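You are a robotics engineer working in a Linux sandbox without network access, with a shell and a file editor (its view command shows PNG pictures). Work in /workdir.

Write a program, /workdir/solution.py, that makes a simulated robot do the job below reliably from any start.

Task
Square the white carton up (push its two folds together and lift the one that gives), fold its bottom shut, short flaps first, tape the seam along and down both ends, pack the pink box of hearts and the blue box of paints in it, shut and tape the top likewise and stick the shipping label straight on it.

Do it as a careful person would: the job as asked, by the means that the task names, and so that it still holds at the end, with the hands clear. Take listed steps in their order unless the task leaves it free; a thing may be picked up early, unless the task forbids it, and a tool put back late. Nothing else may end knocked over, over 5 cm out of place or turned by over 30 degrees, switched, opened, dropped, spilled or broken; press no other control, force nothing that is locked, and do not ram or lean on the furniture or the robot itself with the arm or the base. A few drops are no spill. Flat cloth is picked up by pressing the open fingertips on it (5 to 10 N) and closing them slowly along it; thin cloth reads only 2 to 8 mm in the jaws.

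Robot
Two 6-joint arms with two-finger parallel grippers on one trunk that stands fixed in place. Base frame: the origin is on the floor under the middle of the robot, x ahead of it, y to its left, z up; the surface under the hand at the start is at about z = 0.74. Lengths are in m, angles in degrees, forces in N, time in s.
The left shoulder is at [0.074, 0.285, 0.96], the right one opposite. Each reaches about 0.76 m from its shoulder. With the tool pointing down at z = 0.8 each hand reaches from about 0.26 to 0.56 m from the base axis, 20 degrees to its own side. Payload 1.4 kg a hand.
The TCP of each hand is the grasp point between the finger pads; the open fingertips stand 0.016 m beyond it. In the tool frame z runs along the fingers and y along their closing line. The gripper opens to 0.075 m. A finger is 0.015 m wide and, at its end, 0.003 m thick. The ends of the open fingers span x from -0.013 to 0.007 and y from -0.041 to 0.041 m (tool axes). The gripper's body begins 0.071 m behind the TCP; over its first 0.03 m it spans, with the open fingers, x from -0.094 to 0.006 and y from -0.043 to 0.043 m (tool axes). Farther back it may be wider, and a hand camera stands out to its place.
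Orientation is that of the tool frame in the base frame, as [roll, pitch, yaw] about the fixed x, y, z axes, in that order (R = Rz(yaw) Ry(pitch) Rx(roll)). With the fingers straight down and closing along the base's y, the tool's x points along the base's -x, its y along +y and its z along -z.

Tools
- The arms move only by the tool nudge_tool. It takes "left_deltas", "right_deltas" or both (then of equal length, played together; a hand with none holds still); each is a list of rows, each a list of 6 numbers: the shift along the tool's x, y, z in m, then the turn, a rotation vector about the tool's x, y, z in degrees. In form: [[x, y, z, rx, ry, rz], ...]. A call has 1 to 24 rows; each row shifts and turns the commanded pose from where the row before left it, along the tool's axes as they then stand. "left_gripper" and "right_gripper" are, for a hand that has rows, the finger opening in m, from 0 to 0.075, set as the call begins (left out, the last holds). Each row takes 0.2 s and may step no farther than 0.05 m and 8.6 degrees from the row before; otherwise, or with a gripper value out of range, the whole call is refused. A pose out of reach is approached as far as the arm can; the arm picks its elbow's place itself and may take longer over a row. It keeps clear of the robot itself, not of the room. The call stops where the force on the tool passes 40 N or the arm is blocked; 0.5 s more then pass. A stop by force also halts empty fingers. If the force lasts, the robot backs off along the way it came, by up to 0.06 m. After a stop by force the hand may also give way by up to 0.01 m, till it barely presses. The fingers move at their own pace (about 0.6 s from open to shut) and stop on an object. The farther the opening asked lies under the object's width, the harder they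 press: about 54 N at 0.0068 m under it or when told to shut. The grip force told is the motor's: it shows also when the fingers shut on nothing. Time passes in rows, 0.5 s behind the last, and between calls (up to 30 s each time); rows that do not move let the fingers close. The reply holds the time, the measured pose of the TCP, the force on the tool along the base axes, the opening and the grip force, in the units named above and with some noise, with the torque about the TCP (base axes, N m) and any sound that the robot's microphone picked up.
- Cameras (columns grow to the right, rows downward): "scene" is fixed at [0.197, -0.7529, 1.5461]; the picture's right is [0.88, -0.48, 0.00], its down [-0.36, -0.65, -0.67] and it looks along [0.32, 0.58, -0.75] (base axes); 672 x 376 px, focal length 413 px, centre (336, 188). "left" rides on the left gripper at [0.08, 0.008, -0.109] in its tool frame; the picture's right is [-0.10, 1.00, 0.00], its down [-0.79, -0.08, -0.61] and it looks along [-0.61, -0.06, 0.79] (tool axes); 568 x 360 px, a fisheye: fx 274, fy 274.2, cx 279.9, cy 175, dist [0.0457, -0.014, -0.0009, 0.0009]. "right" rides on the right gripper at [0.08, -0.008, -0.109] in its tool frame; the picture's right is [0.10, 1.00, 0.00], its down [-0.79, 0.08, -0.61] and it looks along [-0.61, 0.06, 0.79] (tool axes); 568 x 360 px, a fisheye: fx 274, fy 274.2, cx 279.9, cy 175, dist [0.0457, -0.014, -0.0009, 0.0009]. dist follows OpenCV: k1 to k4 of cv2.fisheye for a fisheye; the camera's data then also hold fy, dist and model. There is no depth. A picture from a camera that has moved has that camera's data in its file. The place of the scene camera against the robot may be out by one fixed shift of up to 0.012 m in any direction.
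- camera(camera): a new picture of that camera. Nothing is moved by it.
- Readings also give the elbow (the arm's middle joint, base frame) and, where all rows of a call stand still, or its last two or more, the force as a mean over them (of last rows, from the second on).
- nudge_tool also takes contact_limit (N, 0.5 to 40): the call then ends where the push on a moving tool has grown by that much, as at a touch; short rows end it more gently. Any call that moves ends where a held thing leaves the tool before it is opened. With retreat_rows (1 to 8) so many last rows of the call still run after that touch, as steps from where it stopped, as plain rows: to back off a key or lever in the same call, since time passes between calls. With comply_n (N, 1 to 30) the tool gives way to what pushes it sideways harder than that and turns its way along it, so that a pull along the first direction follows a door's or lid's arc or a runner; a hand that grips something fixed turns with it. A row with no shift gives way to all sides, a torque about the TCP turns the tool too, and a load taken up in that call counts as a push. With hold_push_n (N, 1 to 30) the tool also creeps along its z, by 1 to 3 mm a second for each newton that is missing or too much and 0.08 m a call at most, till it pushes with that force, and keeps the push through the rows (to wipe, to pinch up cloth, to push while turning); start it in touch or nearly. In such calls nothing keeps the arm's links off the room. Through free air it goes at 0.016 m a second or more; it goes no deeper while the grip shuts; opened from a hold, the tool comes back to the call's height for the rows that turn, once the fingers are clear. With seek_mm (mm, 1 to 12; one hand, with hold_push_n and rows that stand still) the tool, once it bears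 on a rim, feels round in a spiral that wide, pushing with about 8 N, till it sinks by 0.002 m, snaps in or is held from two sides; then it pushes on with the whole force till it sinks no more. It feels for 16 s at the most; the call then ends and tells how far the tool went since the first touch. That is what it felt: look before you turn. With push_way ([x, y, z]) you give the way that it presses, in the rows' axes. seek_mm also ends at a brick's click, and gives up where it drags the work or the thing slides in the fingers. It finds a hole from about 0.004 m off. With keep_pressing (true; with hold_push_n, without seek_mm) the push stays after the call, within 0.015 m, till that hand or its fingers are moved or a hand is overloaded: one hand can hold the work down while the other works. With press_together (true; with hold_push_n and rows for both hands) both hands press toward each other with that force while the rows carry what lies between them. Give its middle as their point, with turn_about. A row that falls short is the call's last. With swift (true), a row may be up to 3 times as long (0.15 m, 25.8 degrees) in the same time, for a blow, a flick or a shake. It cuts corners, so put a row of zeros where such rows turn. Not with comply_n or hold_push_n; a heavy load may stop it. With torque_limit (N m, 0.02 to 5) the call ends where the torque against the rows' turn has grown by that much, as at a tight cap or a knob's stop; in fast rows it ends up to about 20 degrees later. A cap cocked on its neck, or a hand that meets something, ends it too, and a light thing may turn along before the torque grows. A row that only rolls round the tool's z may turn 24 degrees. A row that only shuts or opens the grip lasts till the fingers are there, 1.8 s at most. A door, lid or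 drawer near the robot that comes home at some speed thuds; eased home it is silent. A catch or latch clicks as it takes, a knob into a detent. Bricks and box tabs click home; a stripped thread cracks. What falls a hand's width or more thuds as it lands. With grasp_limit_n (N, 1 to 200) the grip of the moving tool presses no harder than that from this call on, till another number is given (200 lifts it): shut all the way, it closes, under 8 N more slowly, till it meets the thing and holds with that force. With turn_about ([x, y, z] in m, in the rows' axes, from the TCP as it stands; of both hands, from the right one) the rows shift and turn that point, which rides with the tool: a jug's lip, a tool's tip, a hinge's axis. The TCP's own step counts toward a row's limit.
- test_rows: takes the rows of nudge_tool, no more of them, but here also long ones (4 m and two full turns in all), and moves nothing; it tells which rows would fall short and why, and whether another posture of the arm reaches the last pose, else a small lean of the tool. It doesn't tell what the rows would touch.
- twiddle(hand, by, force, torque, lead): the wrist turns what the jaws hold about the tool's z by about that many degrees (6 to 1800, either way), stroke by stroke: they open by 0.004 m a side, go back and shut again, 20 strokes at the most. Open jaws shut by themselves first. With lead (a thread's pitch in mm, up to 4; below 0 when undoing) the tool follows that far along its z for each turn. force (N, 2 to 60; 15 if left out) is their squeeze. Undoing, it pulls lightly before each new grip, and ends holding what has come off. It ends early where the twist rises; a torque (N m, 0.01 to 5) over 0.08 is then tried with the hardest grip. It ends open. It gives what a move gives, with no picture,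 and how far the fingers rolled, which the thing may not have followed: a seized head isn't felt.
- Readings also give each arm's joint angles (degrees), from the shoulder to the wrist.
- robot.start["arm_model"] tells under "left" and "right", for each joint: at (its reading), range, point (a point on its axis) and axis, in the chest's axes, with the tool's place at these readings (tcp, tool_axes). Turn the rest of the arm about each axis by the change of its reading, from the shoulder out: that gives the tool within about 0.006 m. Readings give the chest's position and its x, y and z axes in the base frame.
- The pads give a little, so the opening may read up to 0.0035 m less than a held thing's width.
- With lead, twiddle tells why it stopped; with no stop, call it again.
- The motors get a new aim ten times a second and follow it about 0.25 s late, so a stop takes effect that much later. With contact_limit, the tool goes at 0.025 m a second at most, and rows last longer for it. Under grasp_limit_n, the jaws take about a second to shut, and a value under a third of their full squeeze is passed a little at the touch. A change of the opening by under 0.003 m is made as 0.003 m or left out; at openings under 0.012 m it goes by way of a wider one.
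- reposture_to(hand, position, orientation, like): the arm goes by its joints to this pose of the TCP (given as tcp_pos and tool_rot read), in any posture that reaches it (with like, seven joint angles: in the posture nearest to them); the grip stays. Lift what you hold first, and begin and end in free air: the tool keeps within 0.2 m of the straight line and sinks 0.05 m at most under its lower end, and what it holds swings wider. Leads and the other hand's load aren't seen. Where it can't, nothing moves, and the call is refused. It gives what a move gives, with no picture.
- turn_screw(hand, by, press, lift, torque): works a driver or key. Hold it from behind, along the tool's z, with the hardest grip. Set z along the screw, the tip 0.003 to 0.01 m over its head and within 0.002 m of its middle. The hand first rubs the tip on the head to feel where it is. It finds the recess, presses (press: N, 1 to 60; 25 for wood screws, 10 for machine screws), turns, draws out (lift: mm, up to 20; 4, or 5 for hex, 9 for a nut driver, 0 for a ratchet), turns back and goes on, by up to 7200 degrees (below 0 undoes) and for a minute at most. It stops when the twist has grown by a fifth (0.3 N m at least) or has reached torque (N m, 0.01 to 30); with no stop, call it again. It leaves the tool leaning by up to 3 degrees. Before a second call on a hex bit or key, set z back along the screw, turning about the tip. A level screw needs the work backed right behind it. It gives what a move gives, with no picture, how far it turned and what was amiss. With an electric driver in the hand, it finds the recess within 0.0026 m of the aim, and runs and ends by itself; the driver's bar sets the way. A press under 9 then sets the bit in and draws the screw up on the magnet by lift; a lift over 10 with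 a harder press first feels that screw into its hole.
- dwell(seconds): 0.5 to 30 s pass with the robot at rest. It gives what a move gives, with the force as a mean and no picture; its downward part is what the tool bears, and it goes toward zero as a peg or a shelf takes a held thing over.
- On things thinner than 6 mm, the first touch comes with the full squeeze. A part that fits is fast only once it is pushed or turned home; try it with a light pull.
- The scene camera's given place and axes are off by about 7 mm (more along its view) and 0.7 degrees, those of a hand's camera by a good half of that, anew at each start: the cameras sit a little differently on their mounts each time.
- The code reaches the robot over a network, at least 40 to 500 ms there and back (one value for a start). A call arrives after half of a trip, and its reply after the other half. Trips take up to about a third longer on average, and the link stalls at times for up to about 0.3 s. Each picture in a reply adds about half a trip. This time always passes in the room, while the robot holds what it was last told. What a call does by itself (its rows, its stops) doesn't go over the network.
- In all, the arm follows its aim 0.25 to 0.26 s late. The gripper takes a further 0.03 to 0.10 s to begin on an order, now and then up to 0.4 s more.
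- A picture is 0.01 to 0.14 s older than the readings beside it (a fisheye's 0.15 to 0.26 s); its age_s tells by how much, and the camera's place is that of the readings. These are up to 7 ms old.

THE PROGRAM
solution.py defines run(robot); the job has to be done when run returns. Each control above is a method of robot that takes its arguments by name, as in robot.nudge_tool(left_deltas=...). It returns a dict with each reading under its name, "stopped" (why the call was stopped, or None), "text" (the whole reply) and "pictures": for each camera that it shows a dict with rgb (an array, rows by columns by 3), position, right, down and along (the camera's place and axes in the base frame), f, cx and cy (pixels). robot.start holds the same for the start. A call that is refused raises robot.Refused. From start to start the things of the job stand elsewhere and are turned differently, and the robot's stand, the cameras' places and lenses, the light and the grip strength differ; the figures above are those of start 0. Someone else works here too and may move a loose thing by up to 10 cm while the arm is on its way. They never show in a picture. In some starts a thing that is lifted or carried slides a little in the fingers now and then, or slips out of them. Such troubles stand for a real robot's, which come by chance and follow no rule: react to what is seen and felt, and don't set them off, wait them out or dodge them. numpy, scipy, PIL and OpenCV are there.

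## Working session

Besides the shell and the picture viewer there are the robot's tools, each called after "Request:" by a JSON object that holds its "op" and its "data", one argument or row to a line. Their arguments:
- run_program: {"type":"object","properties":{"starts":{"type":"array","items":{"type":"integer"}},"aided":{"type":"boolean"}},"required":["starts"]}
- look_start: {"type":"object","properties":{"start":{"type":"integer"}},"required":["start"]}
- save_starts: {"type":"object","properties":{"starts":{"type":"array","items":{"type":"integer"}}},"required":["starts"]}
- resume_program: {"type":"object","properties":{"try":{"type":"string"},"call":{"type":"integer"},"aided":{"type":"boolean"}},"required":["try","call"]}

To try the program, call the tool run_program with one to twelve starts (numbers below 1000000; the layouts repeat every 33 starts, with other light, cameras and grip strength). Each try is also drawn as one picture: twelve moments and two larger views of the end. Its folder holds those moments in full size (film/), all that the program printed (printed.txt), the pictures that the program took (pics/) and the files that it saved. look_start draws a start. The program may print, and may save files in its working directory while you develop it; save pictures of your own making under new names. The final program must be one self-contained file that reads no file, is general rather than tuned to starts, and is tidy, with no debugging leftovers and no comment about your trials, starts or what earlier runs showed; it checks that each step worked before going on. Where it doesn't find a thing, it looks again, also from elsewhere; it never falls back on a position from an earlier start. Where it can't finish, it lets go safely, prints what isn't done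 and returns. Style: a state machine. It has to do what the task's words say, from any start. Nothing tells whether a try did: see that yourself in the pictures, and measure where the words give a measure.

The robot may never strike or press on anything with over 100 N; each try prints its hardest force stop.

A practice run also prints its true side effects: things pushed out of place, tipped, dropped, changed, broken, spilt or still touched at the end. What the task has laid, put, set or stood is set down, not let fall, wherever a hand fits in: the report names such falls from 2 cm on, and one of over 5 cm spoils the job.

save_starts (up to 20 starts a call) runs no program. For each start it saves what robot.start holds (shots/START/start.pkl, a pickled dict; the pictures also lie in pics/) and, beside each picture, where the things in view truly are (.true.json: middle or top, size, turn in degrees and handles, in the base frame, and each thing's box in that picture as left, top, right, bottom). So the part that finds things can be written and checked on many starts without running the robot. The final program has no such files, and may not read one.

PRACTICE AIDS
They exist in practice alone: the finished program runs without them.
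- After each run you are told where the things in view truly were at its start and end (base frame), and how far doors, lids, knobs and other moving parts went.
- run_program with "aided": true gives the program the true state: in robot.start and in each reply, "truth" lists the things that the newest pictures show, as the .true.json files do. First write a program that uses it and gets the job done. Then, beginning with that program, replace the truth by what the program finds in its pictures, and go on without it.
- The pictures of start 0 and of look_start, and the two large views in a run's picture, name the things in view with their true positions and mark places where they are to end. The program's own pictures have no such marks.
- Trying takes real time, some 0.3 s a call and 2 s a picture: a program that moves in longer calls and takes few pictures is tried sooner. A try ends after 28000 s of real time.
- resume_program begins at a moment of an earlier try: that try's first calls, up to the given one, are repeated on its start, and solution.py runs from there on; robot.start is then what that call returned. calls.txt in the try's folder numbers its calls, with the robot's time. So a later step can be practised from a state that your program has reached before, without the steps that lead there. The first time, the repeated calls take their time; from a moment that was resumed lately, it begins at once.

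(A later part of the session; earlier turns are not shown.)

```bash
cd /workdir && ./lg 252 275 092_start36 | cut -c1-200; cat src/g_scene.py
```

```text
   fit red sr s1.00 [319,-560,65] +- [0.6,1.1,0.6]
== #252 475s take_gun
#253 479s take_gun:2551 r e[-1 -1 0] 1d F[0 0 0] R2 g60 BW=90 Bb=47 Fb=48 Lb=87 Rb=87 |367 -70 861 y-91 t90
#255 hold_flaps:2230 l e[0 1 2] 0d F[0 0 0] R5 g74 BW=90 Bb=47 Fb=48 Lb=87 Rb=87 |367 -70 861 y-91 t90
#256 hold_flaps:2231 l e[0 2 -5] 1d F[0 0 1] R5 g74 BW=90 Bb=47 Fb=48 Lb=87 Rb=87 |367 -70 861 y-91 t90
#257 hold_flaps:2231 l e[0 1 -5] 1d F[0 0 1] R5 g74 BW=90 Bb=47 Fb=48 Lb=87 Rb=87 |367 -70 861 y-91 t90
#258 hold_flaps:2232 l e[-2 1 2] 0d F[0 0 -3] R5 g75 BW=90 Bb=60 Fb=56 Lb=87 Rb=88 |368 -70 861 y-91 t90
#259 hold_flaps:2234 l e[0 1 3] 1d F[0 0 -6] R8 g60 L45/3 BW=90 Bb=73 Fb=71 Lb=88 Rb=89 |369 -70 861 y-91 t90
#260 hold_flaps:2234 l e[-1 0 3] 0d F[0 0 -9] R10 g43 L63/4 BW=90 Bb=88 Fb=88 Lb=90 Rb=90 |369 -70 861 y-91 t90
#261 hold_flaps:2235 l e[0 0 5] 0d F[0 0 -13] R12 g43 L77/6 BW=90 Bb=90 Fb=90 Lb=90 Rb=90 |369 -70 861 y-91 t90
#262 hold_flaps:2235 l e[0 0 5] 0d F[0 0 -12] R15 g43 L79/6 BW=90 Bb=90 Fb=90 Lb=90 Rb=90 |369 -70 861 y-91 t90
#263 hover:1611 r e[0 0 0] 0d F[0 0 0] R2 g60 BW=90 Bb=90 Fb=90 Lb=90 Rb=90 |369 -70 861 y-91 t90
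   fit red slr s0.55 [320,-561,64] +- [0.6,1.0,0.4]
#268 look_again:1454 r e[1 0 3] 0d F[0 -1 -2] R2 g75 BW=90 Bb=90 Fb=90 Lb=90 Rb=90 |369 -70 861 y-91 t90
   fit red slrr s0.65 [320,-560,65] +- [0.4,0.5,0.3]
#271 hover:1611 r e[0 -1 1] 0d F[0 0 -1] R4 g60 BW=90 Bb=90 Fb=90 Lb=90 Rb=90 |369 -70 861 y-91 t90
   fit red slr s0.48 [320,-561,64] +- [0.6,1.1,0.5]
#275 look_again:1454 r e[0 0 2] 1d F[0 0 0] R3 g75 BW=90 Bb=90 Fb=90 Lb=90 Rb=90 |369 -70 861 y-91 t90


# ---------------------------------------------------------------- what is where

# Poses (x, y, z, bearing, tilt, roll) of the left and right hand from which the table is first looked over.
SURVEY = [((0.36, 0.23, 0.90, -80, 5, -90), (0.31, -0.19, 0.90, -60, 30, -65)),
          ((0.44, -0.05, 0.95, -5, 35, 45), (0.36, -0.46, 0.90, -35, 10, -45)),
          ((0.42, 0.24, 0.91, 35, 40, 90), (0.45, -0.10, 1.00, 70, 35, 35)),
          ((0.50, 0.25, 0.98, -20, 20, 40), (0.47, -0.43, 0.93, 35, 30, 100)),
          ((0.34, 0.37, 0.88, -55, 5, -65), (0.48, -0.20, 0.94, -10, 15, 45)),
          ((0.49, 0.19, 0.94, -50, 40, -60), (0.47, -0.44, 0.94, -65, 30, 25)),
          ((0.28, 0.11, 0.92, -60, 30, -70), (0.48, -0.16, 0.90, 20, 35, 95)),
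          ((0.44, 0.20, 0.99, 35, 30, -30), (0.45, -0.51, 0.92, -60, 20, 20)),
          ((0.47, 0.23, 0.91, 35, 5, -35), (0.44, -0.59, 0.95, -30, 25, 55))]


def pose_aim(pose):
    return Aim(vec(*pose[:3]), tool(*pose[3:]))


def rest(name):
    """Where a hand waits, out of the way of the other."""
    return pose_aim((0.36, 0.34 * SIDES[name], 0.95, 0, 15, 0))


class Scene:
    """Where the things were last seen, and the ways to look for them."""

    def __init__(self, rig):
        self.rig = rig
        self.places = {}
        self.carton = self.carton_to_be = self.fallen_gun = None
        self.packed = []
        self.front = self.left_end = None
        self.surveyed = False

    def note(self, name, place):
        self.places[name] = place
        self.rig.obstacles[name] = block_at(place, *ROOM[name])

    def note_carton(self, carton):
        self.carton = carton
        self.rig.obstacles['carton'] = bounding(carton.shape(carton.state), carton.state[2])

    def flatten(self):
        """Takes the carton for a flat sheet again."""
        self.carton = None
        self.forget('carton')
        self.find('sheet', self.rig.arms.values())

    def forget(self, name):
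        self.rig.obstacles.pop(name, None)

    def take_stock(self):
        """Looks for what a setback may have left elsewhere: things that have left a hand unseen, and the carton."""
        arms = list(self.rig.arms.values())
        if 'gun' not in self.rig.obstacles:
            self.find_fallen_gun()
        if self.carton is None:
            self.find('sheet', arms)
        else:
            views, middle = [self.rig.look('scene')], self.carton.rim - 0.04 * Z
            for arm in arms:
                views = self.look_again(arm, middle, views)
            cartons = [each for carton in (self.carton, self.carton_to_be) if carton for each in carton.variants()]
            self.measure(cartons, (0.02, 0.02, 8, 10, *[0.1 if self.carton.stance == 'lying' else 10] * 4), arms, views)
        for name in set(BOXES) - set(self.rig.obstacles) - set(self.packed):
            if not self.in_carton(name, self.rig.left):
                self.find(name, [self.rig.left])

    def find_fallen_gun(self):
        """Finds the gun however it lies. Unless that is flat on the table, its pose is kept for setting it right."""
        rig, middle, views = self.rig, at_height(self.places['gun'], TABLE + 0.04), [self.rig.look('scene')]
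        for attempt in range(6):
            views = self.look_again(rig.left if attempt % 2 and middle[1] > -0.3 else rig.right, middle, views)
            state, support = fit_fallen_gun(views, middle, self.carton.rim[2] - TABLE)
            p, R = gun_pose(state)
            if support > WELL_SEEN:
                middle = p + 0.04 * R[:, 0]
                if attempt > 1:
                    break
        else:
            raise Setback('the gun was not found')
        self.places['gun'] = state[[0, 1, 3]]
        self.fallen_gun = None if R[2, 2] > cos(12) and state[2] < 0.012 else (p, R)
        if self.fallen_gun:
            rig.obstacles['gun'] = bounding(p + GUN_HULL @ R.T, state[3])
        else:
            self.find('gun', [rig.right], views)

    def room(self, points, ignore=()):
        """How far points are from the robot's body and from the things on the table."""
        blocks = [block for name, block in self.rig.obstacles.items() if name not in ('table', *ignore)]
        return np.min([block.distance(points) for block in blocks + ROBOT_BODY], 0)

    def aim_cost(self, arm, aims, gap, ignore):
        """How badly aims suit an arm, by its joints' range and by the things that it comes near."""
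        margin = arm.margin(*aims, aims[0].by(0.06 * Z))
        if margin < 3:
            return np.inf
        room = self.rig.room(arm.spheres(np.array([arm.angles(aim) for aim in aims]), gap), ignore).min()
        return max(12 - margin, 0) / 10 + 200 * max(0.008 - room, 0)

    def survey(self):
        rig, views = self.rig, []
        rig.obstacles['unknown'] = Block(vec(0.6, 0, TABLE), vec(0.9, 2, 0.18))
        for poses in SURVEY:
            rig.travel(*map(pose_aim, poses))
            views += [rig.look('left'), rig.look('right')]
        views.append(rig.look('scene'))
        marks = calibrate(rig, views)
        self.front, self.left_end = find_table(views)
        for name in FINDERS:
            self.find(name, rig.arms.values(), views=views)
        self.forget('unknown')
        rig.obstacles['leaflet'] = find_leaflet(marks, [rig.obstacles[name] for name in FINDERS])
        self.surveyed = True

    def pictures(self, point):
        return [self.rig.look(camera) for camera in ['scene'] + [name for name, arm in self.rig.arms.items()
                                                                 if arm.faces(point)]]

    def look_again(self, arm, point, views, way=None):
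        self.rig.travel(**{arm.name: self.rig.vantage(arm, point, views, way)}, jaws={arm.name: OPEN})
        return views + [self.rig.look(arm.name)]

    def find(self, name, free=(), views=None, doubt=0.0015):
        """Finds a loose thing, first near where it was. Free hands go to look from elsewhere if need be."""
        last, free = self.places.get(name), list(free)
        views = views or self.pictures(at_height(last, TABLE))

        def allowed(points, reach):
            inside = anywhere(points) if last is None else near(last, reach)(points)
            return inside & ~near(self.places['gun'], 0.14)(points) if name in BOXES else inside

        for attempt in range(5):
            found = FINDERS[name](views, partial(allowed, reach=0.13 + 0.1 * attempt))
            if found.support > WELL_SEEN and found.doubt[:2].max() < doubt:
                self.note(name, found.state)
                return found.state
            if not free:
                break
            centre = found.state if last is None or attempt % 2 else last
            views = self.look_again(free[attempt % len(free)], at_height(centre, TABLE), views)
        if name in GRIPS:
            self.forget(name)
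        raise Setback(f'the {name} was not found')

    def still_at(self, name, place, tolerance, free):
        """Whether a thing lies where it was, seen without taking a hand away."""
        aims = [arm.aim for arm in free]
        shift = self.find(name, free, doubt=max(tolerance / 5, 0.0015)) - place
        stayed = all(arm.aim is aim for arm, aim in zip(free, aims))
        return stayed and norm(shift[:2]) < tolerance and abs(wrap(shift[2], 180)) < 500 * tolerance

    def measure(self, cartons, spread, free, views=None):
        """Fits the carton to new pictures, starting from the ways it may be, then from guesses round those."""
        middle, spread = cartons[0].rim - 0.04 * Z, vec(*spread)
        views, guesses = views or self.pictures(middle), cartons

        def fitted(carton, shift=0.0):
            found = fit(carton.shape, carton.state + shift, spread, views, 'card')
            return found.support, found.doubt[:2].max(), replace(carton, state=found.state)

        for attempt in range(4):
            fits = sorted(map(fitted, guesses), key=lambda each: -each[0])
            for k, noise in enumerate(self.rig.random.normal(size=(6 + 8 * attempt, len(spread)))):
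                if max(each[0] for each in fits) < PLAINLY_SEEN:
                    fits.append(fitted(fits[k % min(3, len(guesses))][2] if len(cartons) > 1 else cartons[0],
                                       (1.5 + attempt) * noise * spread))
            support, doubt, carton = max(fits, key=lambda each: each[0])
            if support > WELL_SEEN and doubt < 0.0012:
                self.note_carton(carton)
                self.carton_to_be = None
                return carton
            views, guesses = self.look_again(free[attempt % len(free)], middle, views), [carton] + cartons
        raise Setback('the carton is not as expected')

    def in_carton(self, name, arm):
        """Whether a box's colour shows inside the open carton; it is then noted as packed."""
        carton, views = self.carton, []
        if carton is None or carton.stance != 'upright':
            return False
        points = np.array([carton.at(along, across, -0.05) for along in np.arange(-0.095, 0.1, 0.003)
                           for across in np.arange(-0.066, 0.07, 0.003)])
        for attempt in range(3):
            view = self.look_again(arm, carton.rim, views, -Z)[-1] if attempt or not arm.faces(carton.rim) \
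                else self.rig.look(arm.name)
            rays = points - view.position
            seen = view.shows(points) & (meets(carton.shape(carton.state), view.position, unit(rays)) > norm(rays))
            coloured = view.sample(likeness(view, BOXES[name][1]), view.project(points[seen])) > 0.5
            if coloured.sum() > 40:
                self.packed.append(name)
                return True
            views.append(view)
        return False

    def views_of_ends(self, views):
        """More pictures that show the carton's top and both its end walls."""
        views = views + [self.rig.look('scene')]
        for arm in self.rig.arms.values():
            outward = -arm.side * self.carton.u
            points = self.carton.strip(HALF_LENGTH * outward, HALF_LENGTH * outward - 0.07 * Z)
            for _ in range(3):
                views = self.look_again(arm, points.mean((0, 1)), views, unit(-outward - 0.7 * Z))
                if views[-1].shows(points).mean() > 0.97:
                    break
        return views
```

```bash
cd /workdir && cat src/d_fitting.py src/e_things.py
```

```text
# ---------------------------------------------------------------- fitting shapes to pictures

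# For each colour, mixes of red, green and blue of which one is higher on the thing than round it.
CONTRAST = {'white': [(-0.6, 0, 1.2)], 'red': [(0.6, -1.2, 0.6)], 'blue': [(-0.6, 0, 0.6)],
            'card': [(-0.6, 0, 1.2), (0.2, 0.3, 0), (-0.15, -0.2, 0)]}
WELL_SEEN, PLAINLY_SEEN = 0.6, 0.7


def likeness(view, colour):
    """How much each pixel looks like a colour, from 0 to 1."""
    red, green, blue = np.moveaxis(cv2.GaussianBlur(view.rgb.astype(np.float32), (0, 0), 0.7) + 6, -1, 0)
    warm, cool = np.log(red / green), np.log(blue / green)

    def over(value, limit, width):
        return np.clip((value - limit) / width + 0.5, 0, 1)

    grey = over(0.15, np.maximum(np.abs(warm), np.abs(cool)), 0.08) * over(0.2, warm - cool, 0.1)
    rosy = over(warm + cool, 0.22, 0.15) * over(warm, 0.1, 0.1) * over(red, 60, 20)
    sky = over(cool - warm, 0.5, 0.2) * over(blue, 60, 20)
    return {'white': grey * over(green, 95, 30), 'red': rosy, 'blue': sky,
            'tape': over(warm - cool, 0.95, 0.3) * over(-0.3, cool, 0.2),
            'dark': over(100, np.maximum(red, green), 30) * over(0.3, np.abs(warm - cool), 0.2),
            'wood': over(warm - cool, 0.24, 0.1) * over(-0.1, cool, 0.08) * over(warm, 0.03, 0.06)}[colour]


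def fused(views, image, points):
    """The mean of an image of each view at points, over the views that show them, and the weight of that mean."""
    total, weight = np.zeros((2, *points.shape[:-1]), np.float32)
    for view in views:
        pixels = view.project(points)
        shown = view.sample(view.free, pixels) * np.float32(unit(view.position - points)[..., 2] ** 2)
        total += shown * view.sample(image(view), pixels)
        weight += shown
    return total / np.maximum(weight, 1e-3), weight


def search(views, layers, reach, allowed, bearings=range(0, 180, 5)):
    """The place (x, y, bearing) on the table where all layers of a pattern show best.

    A layer is a colour, a height, and a function that tells where (along, across) the colour is to be (above 0)
    and not to be (below 0).
    """
    step = 0.003
    grid, rim = table_grid(0, step), int(reach / step)
    rows, columns = np.nonzero(allowed(grid))
    grid = grid[max(rows.min() - rim, 0):rows.max() + rim, max(columns.min() - rim, 0):columns.max() + rim]
    barred = ~allowed(grid)
    seen = [fused(views, lambda view: likeness(view, colour), grid + z * Z) for colour, z, _ in layers]
    offsets = step * np.arange(-rim, rim + 1)
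    patch, best = np.stack(np.meshgrid(offsets, offsets), -1), (-np.inf, None)
    for bearing in bearings:
        along, across = np.moveaxis(patch @ turn(Z, bearing)[:2, :2], -1, 0)
        score = 1
        for (share, weight), (_, _, pattern) in zip(seen, layers):
            sign = np.sign(np.float32(pattern(along, across)))
            kernel = sign / np.float32(np.where(sign > 0, (sign > 0).sum(), max((sign < 0).sum(), 1)))
            image = 0.3 + (share - 0.3) * np.minimum(weight * 5, 1)
            score = score * np.maximum(cv2.filter2D(image, -1, kernel), 0)
        score[barred] = -1
        if score.max() > best[0]:
            best = score.max(), vec(*grid.reshape(-1, 3)[score.argmax(), :2], bearing)
    return best[1]


def within(along, across, length, width):
    return (np.abs(along) < length / 2) & (np.abs(across) < width / 2)


def rectangle(length, width, rim=0.016):
    return lambda along, across: (2.0 * within(along, across, length, width)
                                  - within(along, across, length + 2 * rim, width + 2 * rim))


def quad(middle, half_side, rise):
    return [middle - half_side, middle + half_side, middle + half_side + rise, middle - half_side + rise]


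def box_faces(low, high):
    corners = np.array(list(product(*zip(low, high))), float)
    return corners[[[0, 1, 3, 2], [4, 5, 7, 6], [0, 1, 5, 4], [2, 3, 7, 6], [0, 2, 6, 4], [1, 3, 7, 5]]]


def disc_faces(middle, radius):
    rim = middle + radius * np.array([heading(angle) for angle in range(0, 390, 15)])
    return np.array([[middle, *rim[k:k + 3]] for k in range(0, 24, 2)])


def posed(faces, place):
    return faces @ turn(Z, place[2]).T + at_height(place, 0)


def meets(faces, origin, rays):
    """How far along each ray the first of some four-cornered faces is met."""
    sides = np.roll(faces, -1, 1) - faces
    normals = unit(np.cross(faces[:, 2] - faces[:, 0], faces[:, 3] - faces[:, 1]))
    inward = np.cross(normals[:, None], sides)
    with np.errstate(divide='ignore', invalid='ignore'):
        depth = ((faces[:, 0] - origin) * normals).sum(1) / (rays @ normals.T)
        depths_inside = ((origin - faces) * inward).sum(-1) + depth[..., None] * np.einsum('nc,fkc->nfk', rays, inward)
    return np.where((depths_inside >= -1e-9).all(-1) & (depth > 0), depth, np.inf).min(1)


def edge_points(faces, counts):
    edge = np.repeat(np.arange(len(counts)), counts)
    share = (np.arange(len(edge)) - np.repeat(np.cumsum(counts) - counts, counts) + 0.5) / counts[edge]
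    starts, ends = faces.reshape(-1, 3)[edge], np.roll(faces, -1, 1).reshape(-1, 3)[edge]
    return starts + (ends - starts) * share[:, None], unit(ends - starts)


def outline_evidence(shape, state, spread, views, colour, reach):
    """Across each point of a shape's outline: how strong an edge shows, and how the state moves the point."""
    faces = shape(state)
    counts = np.ceil(norm(np.roll(faces, -1, 1) - faces).ravel() / 0.008).astype(int)
    points, tangents = edge_points(faces, counts)
    moved = np.array([(edge_points(shape(state + 0.01 * change), counts)[0] - points) * 100
                      for change in np.diag(spread)])
    offsets = np.linspace(-reach, reach, 49)
    strengths, slopes = [], []
    for view in views:
        rays = points - view.position
        inward = unit(np.cross(rays, tangents))
        ahead, behind = (np.isfinite(meets(faces, view.position, unit(rays + side * inward)))
                         for side in (0.0015, -0.0015))
        inward[behind] *= -1
        use = (ahead != behind) & view.shows(points) & view.shows(points - 0.004 * inward)
        if not use.any():
            continue
        span = np.maximum(reach / 20, 1.2 * norm(rays[use]) / view.focal[0])[:, None]
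        image = cv2.GaussianBlur(np.float32(view.rgb), (0, 0), 0.7)
        inner, outer = (view.project(points[use, None] + inward[use, None] * (offsets + side * span)[..., None])
                        for side in (1, -1))
        change = view.sample(image, inner) - view.sample(image, outer)
        rise = np.maximum((change @ np.float32(CONTRAST[colour]).T).max(-1) - 3, 0)
        rise *= view.sample(view.free, inner) * view.sample(view.free, outer)
        strengths.append(rise / (rise + 20))
        slopes.append((moved[:, use] * inward[use]).sum(-1).T)
    if not strengths:
        return np.zeros((0, len(offsets)), np.float32), np.zeros((0, len(state)))
    return np.float32(np.vstack(strengths)), np.vstack(slopes)


@dataclass
class Fit:
    """A shape's state, the share of its outline that shows there, and the doubt that is left in each number."""
    state: np.ndarray
    support: float
    doubt: np.ndarray


def fit(shape, guess, spread, views, colour):
    """Moves a shape, a function from a state to faces, until its outline lies on the pictures' edges."""
    random = np.random.default_rng(0)
    state, spread = vec(*guess), vec(*spread)
    for reach in (0.036, 0.018, 0.008, 0.005):
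        strength, slopes = outline_evidence(shape, state, spread, views, colour, reach)
        if len(strength) < 12:
            return Fit(state, 0.0, spread)
        smooth = cv2.GaussianBlur(strength, (0, 1), 2.0 if reach > 0.01 else 3.0)
        rows, steps = np.arange(len(smooth)), slopes * 24 / reach
        covariance = np.linalg.inv(steps.T @ steps / len(steps) / 8 ** 2 + np.eye(len(state)))
        change = np.zeros(len(state))
        for _ in range(9):
            tries = random.multivariate_normal(change, covariance, 300, method='eigh')
            tries[0] = change
            places = np.clip(24 + tries @ steps.T, 0, 47.99)
            cells, part = places.astype(int), places % 1
            score = (smooth[rows, cells] * (1 - part) + smooth[rows, cells + 1] * part).sum(1)
            score -= 0.5 * norm(tries + (state - guess) / spread) ** 2
            elite = tries[np.argsort(-score)[:25]]
            change, covariance = elite[:5].mean(0), 0.25 * covariance + 0.75 * np.atleast_2d(np.cov(elite.T))
        state = state + change * spread
    found = cv2.dilate(strength, np.ones((1, 15)))[rows, np.clip(24 + steps @ change, 0, 48).astype(int)] > 0.35
    information = slopes[found].T @ slopes[found] / 0.004 ** 2 + np.eye(len(state))
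    return Fit(state, found.mean(), spread * np.sqrt(np.diag(np.linalg.inv(information))))


# ---------------------------------------------------------------- the things

LENGTH, WIDTH, HEIGHT, CARD = 0.2, 0.14, 0.1, 0.0035
LONG_FLAP, SHORT_FLAP = 0.07, 0.066
SHEET = vec(LENGTH + WIDTH + CARD, HEIGHT + 2 * LONG_FLAP, 0.011)
BOXES = {'pink box': (vec(0.115, 0.055, 0.04), 'red'), 'blue box': (vec(0.12, 0.048, 0.035), 'blue')}
PACKING_ORDER = list(BOXES)
LABEL = vec(0.1, 0.06, 0)
FEEDER = vec(0.12, 0.118, 0.075)
FEEDER_BEHIND_LABEL = 0.033

# The gun's frame has its origin where the handle is gripped, x toward the roller and z up as it lies.
GUN_HEIGHT = TABLE + 0.029
GUN_ROLLER, GUN_ROLL = vec(0.192, -0.029, 0), vec(0.088, 0.0275, 0)
GUN_FACES = np.vstack([box_faces((-0.1, -0.0105, -0.015), (0.027, 0.0105, 0.015)),
                       disc_faces(GUN_ROLL + 0.025 * Z, 0.037)])
GUN_HULL = np.vstack([*GUN_FACES[:2], *(disc_faces(middle + z * Z, radius)[:, 1] for z in (-0.029, 0.027)
                                        for middle, radius in ((GUN_ROLL, 0.051), (GUN_ROLLER, 0.014)))])
GUN_RESTS = vec((0, 0), (0, 180), (-21, -90), (47, -90), (-6, 90))  # pitch and roll: on either side, or on an edge


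def block_at(place, size, shift=ZERO):
    """The block of a thing that stands on the table, reaching down into it."""
    return Block(at_height(place, TABLE + size[2] - 0.2) + turn(Z, place[2]) @ shift, at_height(size, 0.4), place[2])


def anywhere(points):
    return (np.abs(points[..., 1] + 0.1) < 0.65) & (points[..., 0] < 0.78)


def near(place, distance):
    return lambda points: norm(points[..., :2] - place[:2]) < distance


def sheet_shape(place):
    """The two upper panels of the flat carton."""
    left, crease, right = vec(-SHEET[0] / 2, 0, 0.006), vec(WIDTH - SHEET[0] / 2, 0, 0.011), vec(SHEET[0] / 2, 0, 0.011)
    half = SHEET[1] / 2 * Y
    return posed(np.array([quad(left, half, crease - left), quad(crease, half, right - crease)]) + TABLE * Z, place)


def find_sheet(views, allowed):
    """The flat carton's middle, and the bearing from its short upper panel to its long one."""
    slit = np.array([(u, w * side, TABLE + 0.01) for u in np.linspace(-0.036, -0.024, 9)
                     for w in np.linspace(0.06, 0.11, 10) for side in (1, -1)])

    def slit_darkness(found):
        points = posed(slit, found.state)
        shades = [view.sample(view.rgb, view.project(points))[view.shows(points), 1] for view in views]
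        return np.mean([1 - np.percentile(s, 15) / np.percentile(s, 85) for s in shades if len(s) > 40] or 0)

    guess = search(views, [('white', TABLE + 0.01, rectangle(*SHEET[:2], 0.03))], 0.25, allowed)
    return max((fit(sheet_shape, guess - flip * Z, (0.01, 0.01, 4), views, 'white') for flip in (0, 180)),
               key=slit_darkness)


def box_shape(size):
    return lambda place: posed(box_faces((*-size[:2] / 2, TABLE), (*size[:2] / 2, TABLE + size[2])), place)


def find_box(name, views, allowed):
    """A box with its white label up; one that has fallen may show a plain face instead."""
    size, colour = BOXES[name]

    def border(along, across):
        return rectangle(*size[:2] + 0.004, 0.03)(along, across) - 2 * within(along, across, *size[:2] - 0.012)

    def found(size, layers):
        return fit(box_shape(size), search(views, layers, 0.1, allowed), (0.008, 0.008, 8), views, colour)

    fits = [found(size, [(colour, TABLE + size[2] - 0.002, border),
                         ('white', TABLE + size[2], rectangle(*size[:2] - 0.014, 0.008))])]
    if fits[0].support < WELL_SEEN:
        fits += [found(each, [(colour, TABLE + each[2], rectangle(*each[:2], 0.03))]) for each in (size, size[[0, 2, 1]])]
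    return max(fits, key=lambda each: each.support)


def gun_shape(place):
    return posed(GUN_FACES + GUN_HEIGHT * Z, place)


def find_gun(views, allowed):
    def core(along, across):
        radius = np.hypot(along - GUN_ROLL[0], across - GUN_ROLL[1])
        return 2.0 * (radius < 0.036) - (radius < 0.054)

    layers = [('red', GUN_HEIGHT + 0.026, core),
              ('red', GUN_HEIGHT + 0.012, lambda along, across: rectangle(0.12, 0.026)(along + 0.038, across))]
    return fit(gun_shape, search(views, layers, 0.15, allowed, range(0, 360, 5)), (0.008, 0.008, 5), views, 'red')


def gun_pose(state):
    """The gun's origin and axes for (x, y, the gap under it, bearing, pitch, roll); the state may be a stack."""
    R = Rotation.from_euler('ZYX', state[..., 3:], degrees=True).as_matrix()
    return state[..., :3] + (TABLE - (R[..., 2, :] @ GUN_HULL.T).min(-1))[..., None] * Z, R


def gun_colours(states, views, images):
    """For handle, hub and roll at these states: how much of their colour shows in images of red and of tape,
    and how much of them is in view."""
    ring = np.array([heading(angle) for angle in range(0, 360, 60)])
    points = np.vstack([np.linspace(-0.088 * X, 0.015 * X, 6), GUN_ROLL + 0.026 * Z + 0.022 * ring,
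                        GUN_ROLL + 0.046 * ring, GUN_ROLLER])
    p, R = gun_pose(states)
    points, total, weight = points @ np.swapaxes(R, 1, 2) + p[:, None], 0, 1.0
    for view, image in zip(views, images):
        red, tape, free = np.moveaxis(view.sample(image, view.project(points)), -1, 0)
        facing = np.clip(3 * (unit(view.position - p) * R[:, :, 2]).sum(1), 0, 1)[:, None]
        shown = free * np.c_[np.full((len(p), 6), 1.5), np.repeat(facing, 6, 1), np.full((len(p), 7), 0.7)]
        total += (shown * np.c_[red[:, :12], np.maximum(tape, facing * red)[:, 12:]]).sum(1)
        weight += shown.sum(1)
    return total, weight


def fit_fallen_gun(views, around, carton_height):
    """The gun's state however it lies, on the table or on the carton, and how well its colours show there."""
    random = np.random.default_rng(0)
    sharp = [np.dstack([likeness(view, 'red'), likeness(view, 'tape'), np.float32(view.free)]) for view in views]
    kinds = vec(*((*around[:2], base, bearing, *rest) for base in (0, carton_height) for bearing in range(0, 360, 45)
                  for rest in GUN_RESTS[:2 if base else None]))[:, None]
    states = kinds + random.uniform(-1, 1, (len(kinds), 900, 6)) * vec(0.25, 0.25, 0, 23, 0, 0)
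    for scale in 0.8 ** np.arange(12):
        images = [cv2.GaussianBlur(image, (0, 0), 2 + 9 * scale ** 2) for image in sharp]
        states[..., 2] = np.abs(states[..., 2])
        shown, in_view = np.moveaxis([gun_colours(each, views, images) for each in states], 1, 0)
        unsteady = np.tanh(norm((states - kinds) / vec(np.inf, np.inf, 0.03, np.inf, 30, 30)))
        scores = (shown - 0.6 * (1 - scale) * in_view) / len(views) - 0.8 * unsteady
        best = np.take_along_axis(states, np.argsort(-scores)[:, :6, None], 1)
        jitter = scale * random.normal(size=(len(kinds), 150, 6)) * vec(0.02, 0.02, 0.003, 14, 6, 8)
        states = np.hstack([best, np.repeat(best, 25, 1) + jitter])
    return best[scores.max(1).argmax(), 0], (shown / in_view).flat[scores.argmax()]


def label_shape(z):
    return lambda place: posed(box_faces((*-LABEL[:2] / 2, z), (*LABEL[:2] / 2, z))[-1:], place)


def find_label(views, allowed):
    """The label on its feeder: its middle, and the bearing from its free end into the feeder."""
    z = TABLE + FEEDER[2]

    def surround(along, across):
        return within(along - FEEDER_BEHIND_LABEL, across, *FEEDER[1::-1]) - 2.0 * within(along, across, *LABEL[:2])

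    layers = [('white', z, rectangle(*LABEL[:2])), ('dark', z, surround)]
    return fit(label_shape(z), search(views, layers, 0.12, allowed, range(-75, 76, 5)), (0.008, 0.008, 6), views, 'white')


def find_table(views):
    """Where the wooden table begins ahead of the robot, and where it ends on the left."""
    grid = table_grid(TABLE, 0.004)
    warmth, weight = fused(views, lambda view: view.rgb @ np.float32([1, 0, -0.6]), grid)
    xs, ys = grid[0, :, 0], grid[:, 0, 1]
    ahead = np.median(warmth[np.abs(ys + 0.1) < 0.45], 0)
    front = xs[2 + np.argmax((ahead[4:] - ahead[:-4]) * (xs[2:-2] < 0.42) * (xs[2:-2] > 0.14))]
    redness = fused(views, lambda view: view.rgb @ np.float32([1, -1, 0]), grid)[0]
    across = np.median(redness[:, np.abs(xs - front - 0.17) < 0.15], 1)
    return front, ys[3 + np.argmax((across[:-6] - across[6:]) * (ys[3:-3] > 0.25))]


def find_leaflet(marks, things):
    """A block round the marks that stand above the table and belong to none of the things."""
    above = (marks[:, 2] > TABLE + 0.02) & (marks[:, 2] < TABLE + 0.2) & (np.abs(marks[:, 0] - 0.72) < 0.2)
    marks = marks[above & (np.abs(marks[:, 1] + 0.2) < 0.45) & np.all([b.distance(marks) > 0.03 for b in things], 0)]
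    for reach in (0.3, 0.28):
        marks = marks[norm((marks - np.median(marks, 0)) * vec(2.5, 1, 0)) < reach]
    bearing = -np.degrees(np.linalg.lstsq(np.c_[marks[:, 1:], np.ones(len(marks))], marks[:, 0], rcond=None)[0][0])
    low, high = np.percentile(marks @ turn(Z, bearing), [2, 98], axis=0) + np.outer([-1, 1], vec(0.025, 0.05, 0))
    return Block(at_height(turn(Z, bearing) @ (low + high) / 2, TABLE), at_height(high - low, 0.54), bearing)


FINDERS = {'sheet': find_sheet, 'gun': find_gun, 'label': find_label, **{name: partial(find_box, name) for name in BOXES}}

# The size of the block that each thing fills, and the shift of its middle from the thing's place.
ROOM = {'sheet': (SHEET, ZERO), 'gun': (vec(0.31, 0.125, 0.058), vec(0.055, 0.016, 0)),
        'label': (FEEDER + 0.02 * X, (FEEDER_BEHIND_LABEL - 0.01) * X), **{name: (BOXES[name][0], ZERO) for name in BOXES}}
```

```bash
cd /workdir && cat src/b_arms.py
```

```text
# ---------------------------------------------------------------- arms

STIFFNESS = np.radians([80, 80, 80, 10, 10, 10])  # N m a degree
FLEX = vec(0.04, 0.04, 0.04, 0.6, 0.6, 0.6)  # degrees a N m that the motors' readings miss
FRICTION = vec(0.3, 0.7, 1.0, 0.9, 0.55, 0.58)  # degrees
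TRIM_LIMIT = vec(3, 4.5, 4, 14, 12, 12)
MOST_LEAD = 0.078  # a command much farther ahead of the tool counts as a blocked arm
FORCE_STEP = 1.5  # how much a push may grow in a row
HAND_WEIGHT, HAND_CENTRE = 9.5, vec(-0.04, 0, -0.11)
ARM_GUARD = 0.01
ELBOW_ROOM = 0.035
SIGHT = vec(-0.37, 0, 0.93)  # the middle of a hand camera's free view, in the tool frame


class Slipped(Setback):
    """What a hand carried has left it, above a known point."""

    def __init__(self, name, point):
        super().__init__(f'the {name} slipped out of the hand')
        self.name, self.point = name, point


@dataclass
class Aim:
    """The tool point `at` is to be at p, with the tool turned R, pushing with `force`.

    Along the direction `soft` the place is left to what the tool touches.
    """
    p: np.ndarray
    R: np.ndarray
    at: np.ndarray = field(default_factory=TIP.copy)
    force: np.ndarray = field(default_factory=ZERO.copy)
    soft: np.ndarray = None

    @property
    def tcp(self):
        return self.p - self.R @ self.at

    def by(self, shift):
        return replace(self, p=self.p + shift)

    def back(self, distance):
        return self.by(-distance * self.R[:, 2])

    def pushing(self, force, soft=None):
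        return replace(self, force=force, soft=soft)


@dataclass
class Load:
    """What a hand carries, in the tool frame."""
    name: str
    weight: float
    centre: np.ndarray
    spheres: np.ndarray


class Arm:
    """One arm: where it truly is, and which commands bring its soft joints to an aim."""

    def __init__(self, name, start):
        self.name, self.side = name, SIDES[name]
        self.offset, self.trim, self.sense = np.zeros((3, 6))
        self.base = ZERO, np.eye(3)
        self.friction = FRICTION.copy()
        self.load = self.aim = None
        self.adrift = False
        self.read(start)
        self.command, self.aim = self.reading, self.here()
        picture, (p, R) = start['pictures'][name], self.reading
        self.given_mount = R.T @ (picture['position'] - p), R.T @ camera_axes(picture)
        self.mount = self.given_mount

    def read(self, reply):
        turned = Rotation.from_euler('xyz', reply[self.name + '_tool_rot'], degrees=True)
        self.reading = np.array(reply[self.name + '_tcp_pos']), turned.as_matrix()
        self.gap = reply[self.name + '_finger_gap']
        self.locate()

    def locate(self):
        self.q = self.true_angles(inverse(self.side, *self.reading)[0])
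        self.p, self.R = self.pose(self.q)

    def pose(self, q):
        p, R = forward(self.side, q)
        return self.base[0] + p @ self.base[1].T, self.base[1] @ R

    def solve(self, aim):
        return inverse(self.side, (aim.tcp - self.base[0]) @ self.base[1], self.base[1].T @ aim.R)

    def true_angles(self, read):
        q = read + self.offset
        return q - FLEX * (self.hand_torque(q) + self.work_torque(q, self.aim))

    def torque(self, q, at, force):
        p, R = forward(self.side, q)
        return force @ jacobian(self.side, q, p + R @ at)[:3]

    def hand_torque(self, q):
        return self.torque(q, HAND_CENTRE, HAND_WEIGHT * Z)

    def work_torque(self, q, aim):
        carrying = self.torque(q, self.load.centre, self.load.weight * Z) if self.load else 0
        return carrying + (self.torque(q, aim.at, aim.force) if aim else 0)

    def point(self, at=TIP):
        return self.p + self.R @ at

    def faces(self, point):
        return unit((point - self.point(self.mount[0])) @ self.R) @ SIGHT > cos(48)

    def leaning(self, p, lean, bearing=0):
        """Fingers down at p, their closing line across a bearing, leant away from the shoulder for reach."""
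        return turn(np.cross(unit((p - shoulder(self.side)) * LEVEL), Z), lean) @ tool(bearing, 0)

    def eased(self, aim):
        """The aim leant away from the shoulder just as far as the arm's reach needs."""
        axis = np.cross(unit((aim.p - shoulder(self.side)) * LEVEL), Z)
        aims = [replace(aim, R=turn(axis, lean) @ aim.R) for lean in range(0, 45, 2)]
        return next((each for each in aims if self.margin(each) > 6), aims[-1])

    def here(self, at=TIP):
        return Aim(self.point(at), self.R, at)

    def posture(self, q):
        return Aim(*self.pose(q), ZERO)

    def angles(self, aim):
        """The posture for an aim. Where the joints' range ends, the place is kept rather than the turn."""
        low, high = LOWER + self.offset + vec(2, 2, 17, 2, 2, 2), UPPER + self.offset - 2
        q = self.solve(aim)[0]
        if ((low < q) & (q < high)).all():
            return q
        q, weights = np.clip(q, low, high), vec(20, 20, 20, 1, 1, 1)
        for _ in range(5):
            p, R = self.pose(q)
            missing = np.r_[aim.p - p - R @ aim.at, np.radians(R @ turn_between(R, aim.R))]
            slopes = np.vstack([weights[:, None] * jacobian(self.side, q, p + R @ aim.at), 0.1 * np.eye(6)])
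            q = q + np.degrees(lsq_linear(slopes, np.r_[weights * missing, np.zeros(6)],
                                          np.radians([low - q, high - q]), method='bvls').x)
        return q

    def margin(self, *aims):
        """How many degrees the joints stay inside their range at these aims."""
        least = []
        for aim in aims:
            q, margin = self.solve(aim)
            least.append(min(margin + 4, (q - self.offset - LOWER).min(), (UPPER + self.offset - q).min()))
        return min(least)

    def hand(self, gap=None):
        hand = hand_spheres(self.gap if gap is None else gap)
        return np.vstack([hand, self.load.spheres]) if self.load else hand

    def spheres(self, q=None, gap=None):
        return placed(arm_spheres(self.side, self.q if q is None else q, self.hand(gap)), *self.base)

    def as_read(self, q=None, gap=None):
        """The arm's spheres where the robot itself takes them to be, as it keeps the arms apart."""
        return arm_spheres(self.side, (self.q if q is None else q) - self.offset, self.hand(gap))

    def yielded(self, aim, lead=0.0):
        if aim.soft is None:
            return aim
        ahead = (self.point(aim.at) - aim.p) @ aim.soft + lead * np.sign(aim.force @ aim.soft)
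        return aim.by(aim.soft * np.clip(ahead, -0.02, 0.02))

    def between(self, a, b, share, by_joints):
        if by_joints:
            p, R = self.pose(self.angles(a) * (1 - share) + self.angles(b) * share)
            p = p + R @ b.at
        else:
            p, R = (a.tcp + a.R @ b.at) * (1 - share) + b.p * share, a.R @ turn(turn_between(a.R, b.R), share)
        return Aim(p, R, b.at, a.force * (1 - share) + b.force * share)

    def motor_angles(self, q, aim, allowance=0.0):
        """The command under which the arm bears its load and an aim's push at the true angles q."""
        work = self.work_torque(q, aim)
        lead = work / STIFFNESS + allowance
        lead *= MOST_LEAD / max(norm(forward(self.side, q + lead)[0] - forward(self.side, q)[0]), MOST_LEAD)
        q = q - self.offset + FLEX * (work + self.hand_torque(q)) + lead
        return np.clip(q, LOWER + 1 + vec(0, 0, 15, 0, 0, 0), UPPER - 1)

    def commands(self, aims):
        """Joint commands for a way, with an allowance for sag and for friction."""
        resting, self.sense = self.q, np.zeros(6)
        commands = [inverse(self.side, *self.command)[0]]
        for aim in aims:
            q = self.angles(aim)
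            if norm(turn_between(self.pose(q)[1], aim.R)) > 16:
                raise Setback(f'the {self.name} hand cannot reach {aim.p.round(2)}')
            moves = np.abs(q - resting) > 0.12
            self.sense, resting = np.where(moves, np.sign(q - resting), self.sense), np.where(moves, q, resting)
            commands.append(self.motor_angles(q, aim, self.trim + self.friction * self.sense))
        return commands


def stride(a, b, step, angle):
    """How many rows it takes from pose a to pose b."""
    return max(1, int(np.ceil(max(norm(b[0] - a[0]) / step, norm(turn_between(a[1], b[1])) / angle))))


class Rig:
    """Both arms and the cameras."""

    def __init__(self, robot):
        self.robot = robot
        self.arms = {name: Arm(name, robot.start) for name in SIDES}
        self.left, self.right = self.arms.values()
        self.scene_pose = None
        self.obstacles = {'table': Block(vec(0.7, 0, TABLE - 0.1), vec(1.2, 3, 0.2))}
        self.heard = ''
        self.random = np.random.default_rng(0)

    def other(self, arm):
        return self.left if arm is self.right else self.right

    def call(self, control, **arguments):
        try:
            reply = getattr(self.robot, control)(**arguments)
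        except self.robot.Refused as refusal:
            raise Setback(f'{control} was refused: {refusal}')
        for arm in self.arms.values():
            arm.read(reply)
        self.heard += ''.join(line for line in reply['text'].splitlines() if line.startswith('heard'))
        return reply

    def send(self, poses, jaws, **options):
        """Plays commanded poses as rows; tells why they were stopped, if they were."""
        for first in range(0, len(next(iter(poses.values()))), 24):
            arguments = {name + '_gripper': float(np.clip(gap, 0, OPEN)) for name, gap in jaws.items()}
            for name, way in poses.items():
                way = [self.arms[name].command] + way[first:first + 24]
                arguments[name + '_deltas'] = [[*map(float, R.T @ (p2 - p)), *map(float, turn_between(R, R2))]
                                               for (p, R), (p2, R2) in zip(way, way[1:])]
            reply = self.call('nudge_tool', **arguments, **options)
            short = [arm for name, arm in self.arms.items() if f'{name} hand out of reach' in reply['text']]
            for name, way in poses.items():
                self.arms[name].command = way[first:first + 24][-1]
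            for arm in self.arms.values() if reply['stopped'] else short:
                arm.command, arm.adrift = arm.reading, arm.adrift or not reply['stopped']
            if reply['stopped'] or short:
                return reply['stopped'] or 'a hand fell short of its way'
        return None

    def way_points(self, legs, step, angle, by_joints):
        """Aims at even steps along the legs, equally many for each hand."""
        points = {name: [] for name in legs}
        last = {name: self.arms[name].yielded(self.arms[name].aim) for name in legs}
        for k in range(max(map(len, legs.values()))):
            goal = {name: self.arms[name].yielded(way[min(k, len(way) - 1)], 0.002) for name, way in legs.items()}
            count = max(max(stride((last[name].tcp, last[name].R), (aim.tcp, aim.R), step, angle),
                            int((norm(aim.force) - norm(last[name].force)) / FORCE_STEP)) for name, aim in goal.items())
            for name, aim in goal.items():
                points[name] += [self.arms[name].between(last[name], aim, (i + 1) / count, by_joints)
                                 for i in range(count)]
            last = goal
        return points

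    def poses(self, points, still):
        commands = {name: self.arms[name].commands(aims) for name, aims in points.items()}
        poses = {name: [] for name in points}
        for k in range(len(next(iter(points.values())))):
            count = max(stride(forward(SIDES[name], way[k]), forward(SIDES[name], way[k + 1]), 0.044, 7.8)
                        for name, way in commands.items())
            count = max(count, *(int(np.abs(way[k + 1] - way[k]).max() / 10) + 1 for way in commands.values()))
            for name, way in commands.items():
                poses[name] += zip(*forward(SIDES[name], np.linspace(way[k], way[k + 1], count + 1)[1:]))
        return {name: way + way[-1:] * still for name, way in poses.items()}

    def move(self, left=None, right=None, times=1, gain=0.7, step=0.03, angle=6, still=2, free=False,
             by_joints=False, jaws=None, retries=2):
        """Takes each hand through its aims, then trims its commands by `gain` of what is missing.

        A free move starts untrimmed. `times` repeats the last aim.
        """
        legs = {name: way if isinstance(way, list) else [way] for name, way in zip(SIDES, (left, right)) if way}
        arms = [self.arms[name] for name in legs]
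        for _ in range(times):
            points = self.way_points(legs, step, angle, by_joints)
            before = {arm.name: arm.q for arm in arms}
            for arm in arms:
                arm.trim = arm.trim * (not free)
            poses = self.poses(points, still)
            for arm in arms:
                legs[arm.name] = legs[arm.name][-1:]
                arm.aim = legs[arm.name][0]
            stopped = self.send(poses, jaws or {})
            if stopped:
                return self.after_stop(stopped, retries, gain=gain, step=step, jaws=jaws)
            for arm in arms:
                missing = arm.angles(arm.yielded(arm.aim)) - arm.q
                if not free:
                    arm.trim = np.clip(arm.trim + gain * missing, -TRIM_LIMIT, TRIM_LIMIT)
                elif still >= 3 and not arm.load:
                    lag = np.clip(missing * arm.sense, -0.6, 0.6) * (np.abs(arm.q - before[arm.name]) > 1.5)
                    arm.friction = np.clip(arm.friction + 0.25 * lag, 0.4 * FRICTION, 1.8 * FRICTION)

    def after_stop(self, reason, retries, **options):
        """A stop drops both hands' commands. Card that springs out of empty jaws, a command that has run too far
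        ahead, or the jolt of a touch that was meant, is no reason to end a move."""
        goals, harmless = {name: arm.aim for name, arm in self.arms.items()}, 'held thing' in reason
        for arm in self.arms.values():
            meant, arm.aim = arm.aim.force.any() and 'its limit' in reason, arm.here(arm.aim.at)
            if arm.load and 'held thing' in reason and f'{arm.name} hand' in reason:
                arm.load, lost = None, arm.load
                raise Slipped(lost.name, arm.point(lost.centre))
            if (meant or 'blocked' in reason) and f'{arm.name} hand' in reason:
                arm.trim, retries, harmless = 0.3 * arm.trim, retries - 1, True
        if retries > 0 and harmless:
            return self.move(**goals, **options, retries=retries - 1)
        for arm in self.arms.values():
            arm.trim = np.zeros(6)
        raise Setback(reason)

    def grip(self, limit=200, **gaps):
        stopped = self.send({name: [self.arms[name].command] for name in gaps}, gaps, grasp_limit_n=limit)
        if stopped:
            self.after_stop(stopped, 0)

    def draw_back(self):
        """Draws both hands back from whatever they may touch; empty jaws let go first."""
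        for arm in self.arms.values():
            arm.aim, arm.trim = arm.here(), np.zeros(6)
            if arm.adrift:
                self.anchor(arm)
        self.move(self.left.aim, self.right.aim, free=True, still=4,
                  jaws={name: 0.026 for name, arm in self.arms.items() if not arm.load and arm.gap < 0.024})
        for arm in self.arms.values():
            if not arm.load and self.room(arm.spheres()) < 0:
                self.step_clear(arm, [arm.aim.back(back) for back in (0.03, 0.06)])
        for arm in 3 * list(self.arms.values()):
            if self.clearance(arm, arm.q) < ELBOW_ROOM:
                self.step_clear(arm, [arm.here().back(back).by(vec(*shift, up)) for back, up, *shift in
                                      product((0, 0.03), (0.01, 0.04), (-0.015, 0, 0.015), (-0.015, 0, 0.015))])

    def step_clear(self, arm, aims):
        """Takes a hand to that one of some near aims which leaves it the most room, as far as it gets."""
        aims = [aim for aim in aims if arm.margin(aim) > 2]
        if aims:
            room = self.clearance(arm, np.array([arm.angles(aim) for aim in aims]))
            with suppress(Setback):
                self.move(**{arm.name: aims[np.argmax(room)]}, free=True)
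            if arm.adrift:
                self.anchor(arm)

    def anchor(self, arm):
        """Makes the commanded pose known again after a row fell short."""
        p, R = arm.reading
        self.call('reposture_to', hand=arm.name, position=p.tolist(),
                  orientation=Rotation.from_matrix(R).as_euler('xyz', degrees=True).tolist())
        arm.command, arm.adrift, arm.aim = (p, R), False, arm.here()

    def room(self, spheres, ignore=()):
        """How far an arm's spheres, from the forearm on, are from the robot's body and from the obstacles."""
        lower = spheres[..., 6:, :]
        blocks = ROBOT_BODY + [block for name, block in self.obstacles.items() if name not in ignore]
        return np.min([(block.distance(lower[..., :3]) - lower[..., 3]).min(-1) for block in blocks], 0)

    def clearance(self, arm, q, ignore=(), other_q=None):
        apart = sphere_gap(arm.as_read(q), self.other(arm).as_read(other_q)) - ARM_GUARD
        return np.minimum(apart, self.room(arm.spheres(q), ignore))

    def route(self, arm, goal, ignore):
        """Postures that lead round the obstacles to the goal, and how far the way cuts into them."""
        def judge(vias):
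            ends = np.broadcast_to([arm.q, goal], (len(vias), 2, 6))
            corners = np.concatenate([ends[:, :1], vias, ends[:, 1:]], 1)
            way = np.linspace(corners[:, :-1], corners[:, 1:], 8, endpoint=False, axis=2).reshape(len(vias), -1, 6)
            gaps, tcp = self.clearance(arm, way, ignore), forward(arm.side, way)[0]
            wanted = np.minimum(ELBOW_ROOM, (at_ends + 0.25 * norm(tcp[:, :, None] - end_points)).min(-1) - 0.004)
            lack = np.maximum(wanted - gaps, 0).max(1)
            length = np.abs(np.diff(corners, axis=1)).max(2).sum(1) / 400 + norm(np.diff(tcp, axis=1)).sum(1) / 2
            return lack, 100 * lack + length + bool(arm.load) * tcp[..., 2].mean(1)

        at_ends = self.clearance(arm, np.array([arm.q, goal]), ignore)
        end_points = forward(arm.side, np.array([arm.q, goal]))[0]
        best, spread = np.linspace(arm.q, goal, 4)[1:3], np.full((2, 6), 22.0)
        lack = judge(best[None])[0][0]
        if lack == 0:
            return [], 0
        for _ in range(16 if arm.load else 8):
            noise = self.random.normal(size=(60, 2, 6)) + self.random.normal(size=(60, 1, 6))
            vias = np.clip(best + 0.7 * spread * noise, LOWER + vec(90, 45, 35, 10, 15, 10), UPPER - 10)
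            vias[0] = best
            lacks, costs = judge(vias)
            elite = np.argsort(costs)[:8]
            best, lack, spread = vias[elite[0]], lacks[elite[0]], 0.5 * spread + 0.5 * vias[elite].std(0)
        return [arm.posture(q) for q in best], lack

    def travel(self, left=None, right=None, jaws=None, ignore=()):
        """Takes the hands through free air, round the known things and each other."""
        goals = {name: aim for name, aim in zip(SIDES, (left, right)) if aim}
        options = dict(free=True, by_joints=True, step=0.045, angle=8, still=3)
        for name in goals:
            if self.arms[name].adrift:
                self.anchor(self.arms[name])
        ends = {name: self.arms[name].angles(aim) for name, aim in goals.items()}
        if len(goals) == 2:
            ways = [np.linspace(arm.q, ends[name], 16) for name, arm in self.arms.items()]
            gaps = np.minimum(self.clearance(self.left, ways[0], ignore, ways[1]),
                              self.clearance(self.right, ways[1], ignore, ways[0]))
            if gaps.min() >= min(ELBOW_ROOM, gaps[0], gaps[-1]) - 0.002:
                return self.move(**goals, jaws=jaws, **options)

        def blocked(name):
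            arm = self.arms[name]
            return -sphere_gap(arm.as_read(ends[name]), self.other(arm).as_read())

        for name in sorted(goals, key=blocked):
            arm = self.arms[name]
            vias, lack = self.route(arm, ends[name], ignore)
            if lack > ELBOW_ROOM:
                raise Setback(f'the {name} hand has no free way')
            self.move(**{name: vias + [goals[name]]}, jaws={name: jaws[name]} if name in (jaws or {}) else None,
                      **options)

    def vantage(self, arm, point, views, way=None):
        """A free posture from which a hand's camera sees a point: along a way, or from another side than the views."""
        q = self.random.uniform(LOWER + vec(75, 50, 30, 12, 20, 12), UPPER - vec(100, 40, 35, 12, 20, 12), (40000, 6))
        p, R = arm.pose(q)
        sight = point - p - R @ arm.mount[0]
        ray = unit(sight)
        cost = (6 * norm(np.einsum('ni,nij->nj', ray, R) - SIGHT) + 8 * np.abs(norm(sight) - 0.34)
                + 2 * (np.abs(ray[:, 2] + 0.72) if way is None else 2 * norm(ray - way)) + np.abs(q - arm.q).max(1) / 200)
        for view in views:
            cost += 0.8 * np.exp(-4 * norm(ray - unit(point - view.position)) ** 2)
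        best = np.argsort(cost)[:300]
        room = self.clearance(arm, q[best])
        return arm.posture(q[best[np.argmin(cost[best] + 100 * np.maximum(0.05 - room, 0))]])

    def look(self, camera):
        picture = self.robot.camera(camera=camera)['pictures'][camera]
        view = View(camera, picture, np.vstack([arm.spheres() for arm in self.arms.values()]))
        if camera in self.arms:
            arm = self.arms[camera]
            R = view.axes @ arm.given_mount[1].T
            view.read = inverse(arm.side, view.position - R @ arm.given_mount[0], R)[0]
        self.place(view)
        return view

    def place(self, view):
        """Gives a view its calibrated pose."""
        if view.camera in self.arms:
            arm = self.arms[view.camera]
            view.q = arm.true_angles(view.read)
            p, R = arm.pose(view.q)
            view.position, view.axes = p + R @ arm.mount[0], R @ arm.mount[1]
        elif self.scene_pose:
            view.position, view.axes = self.scene_pose
```

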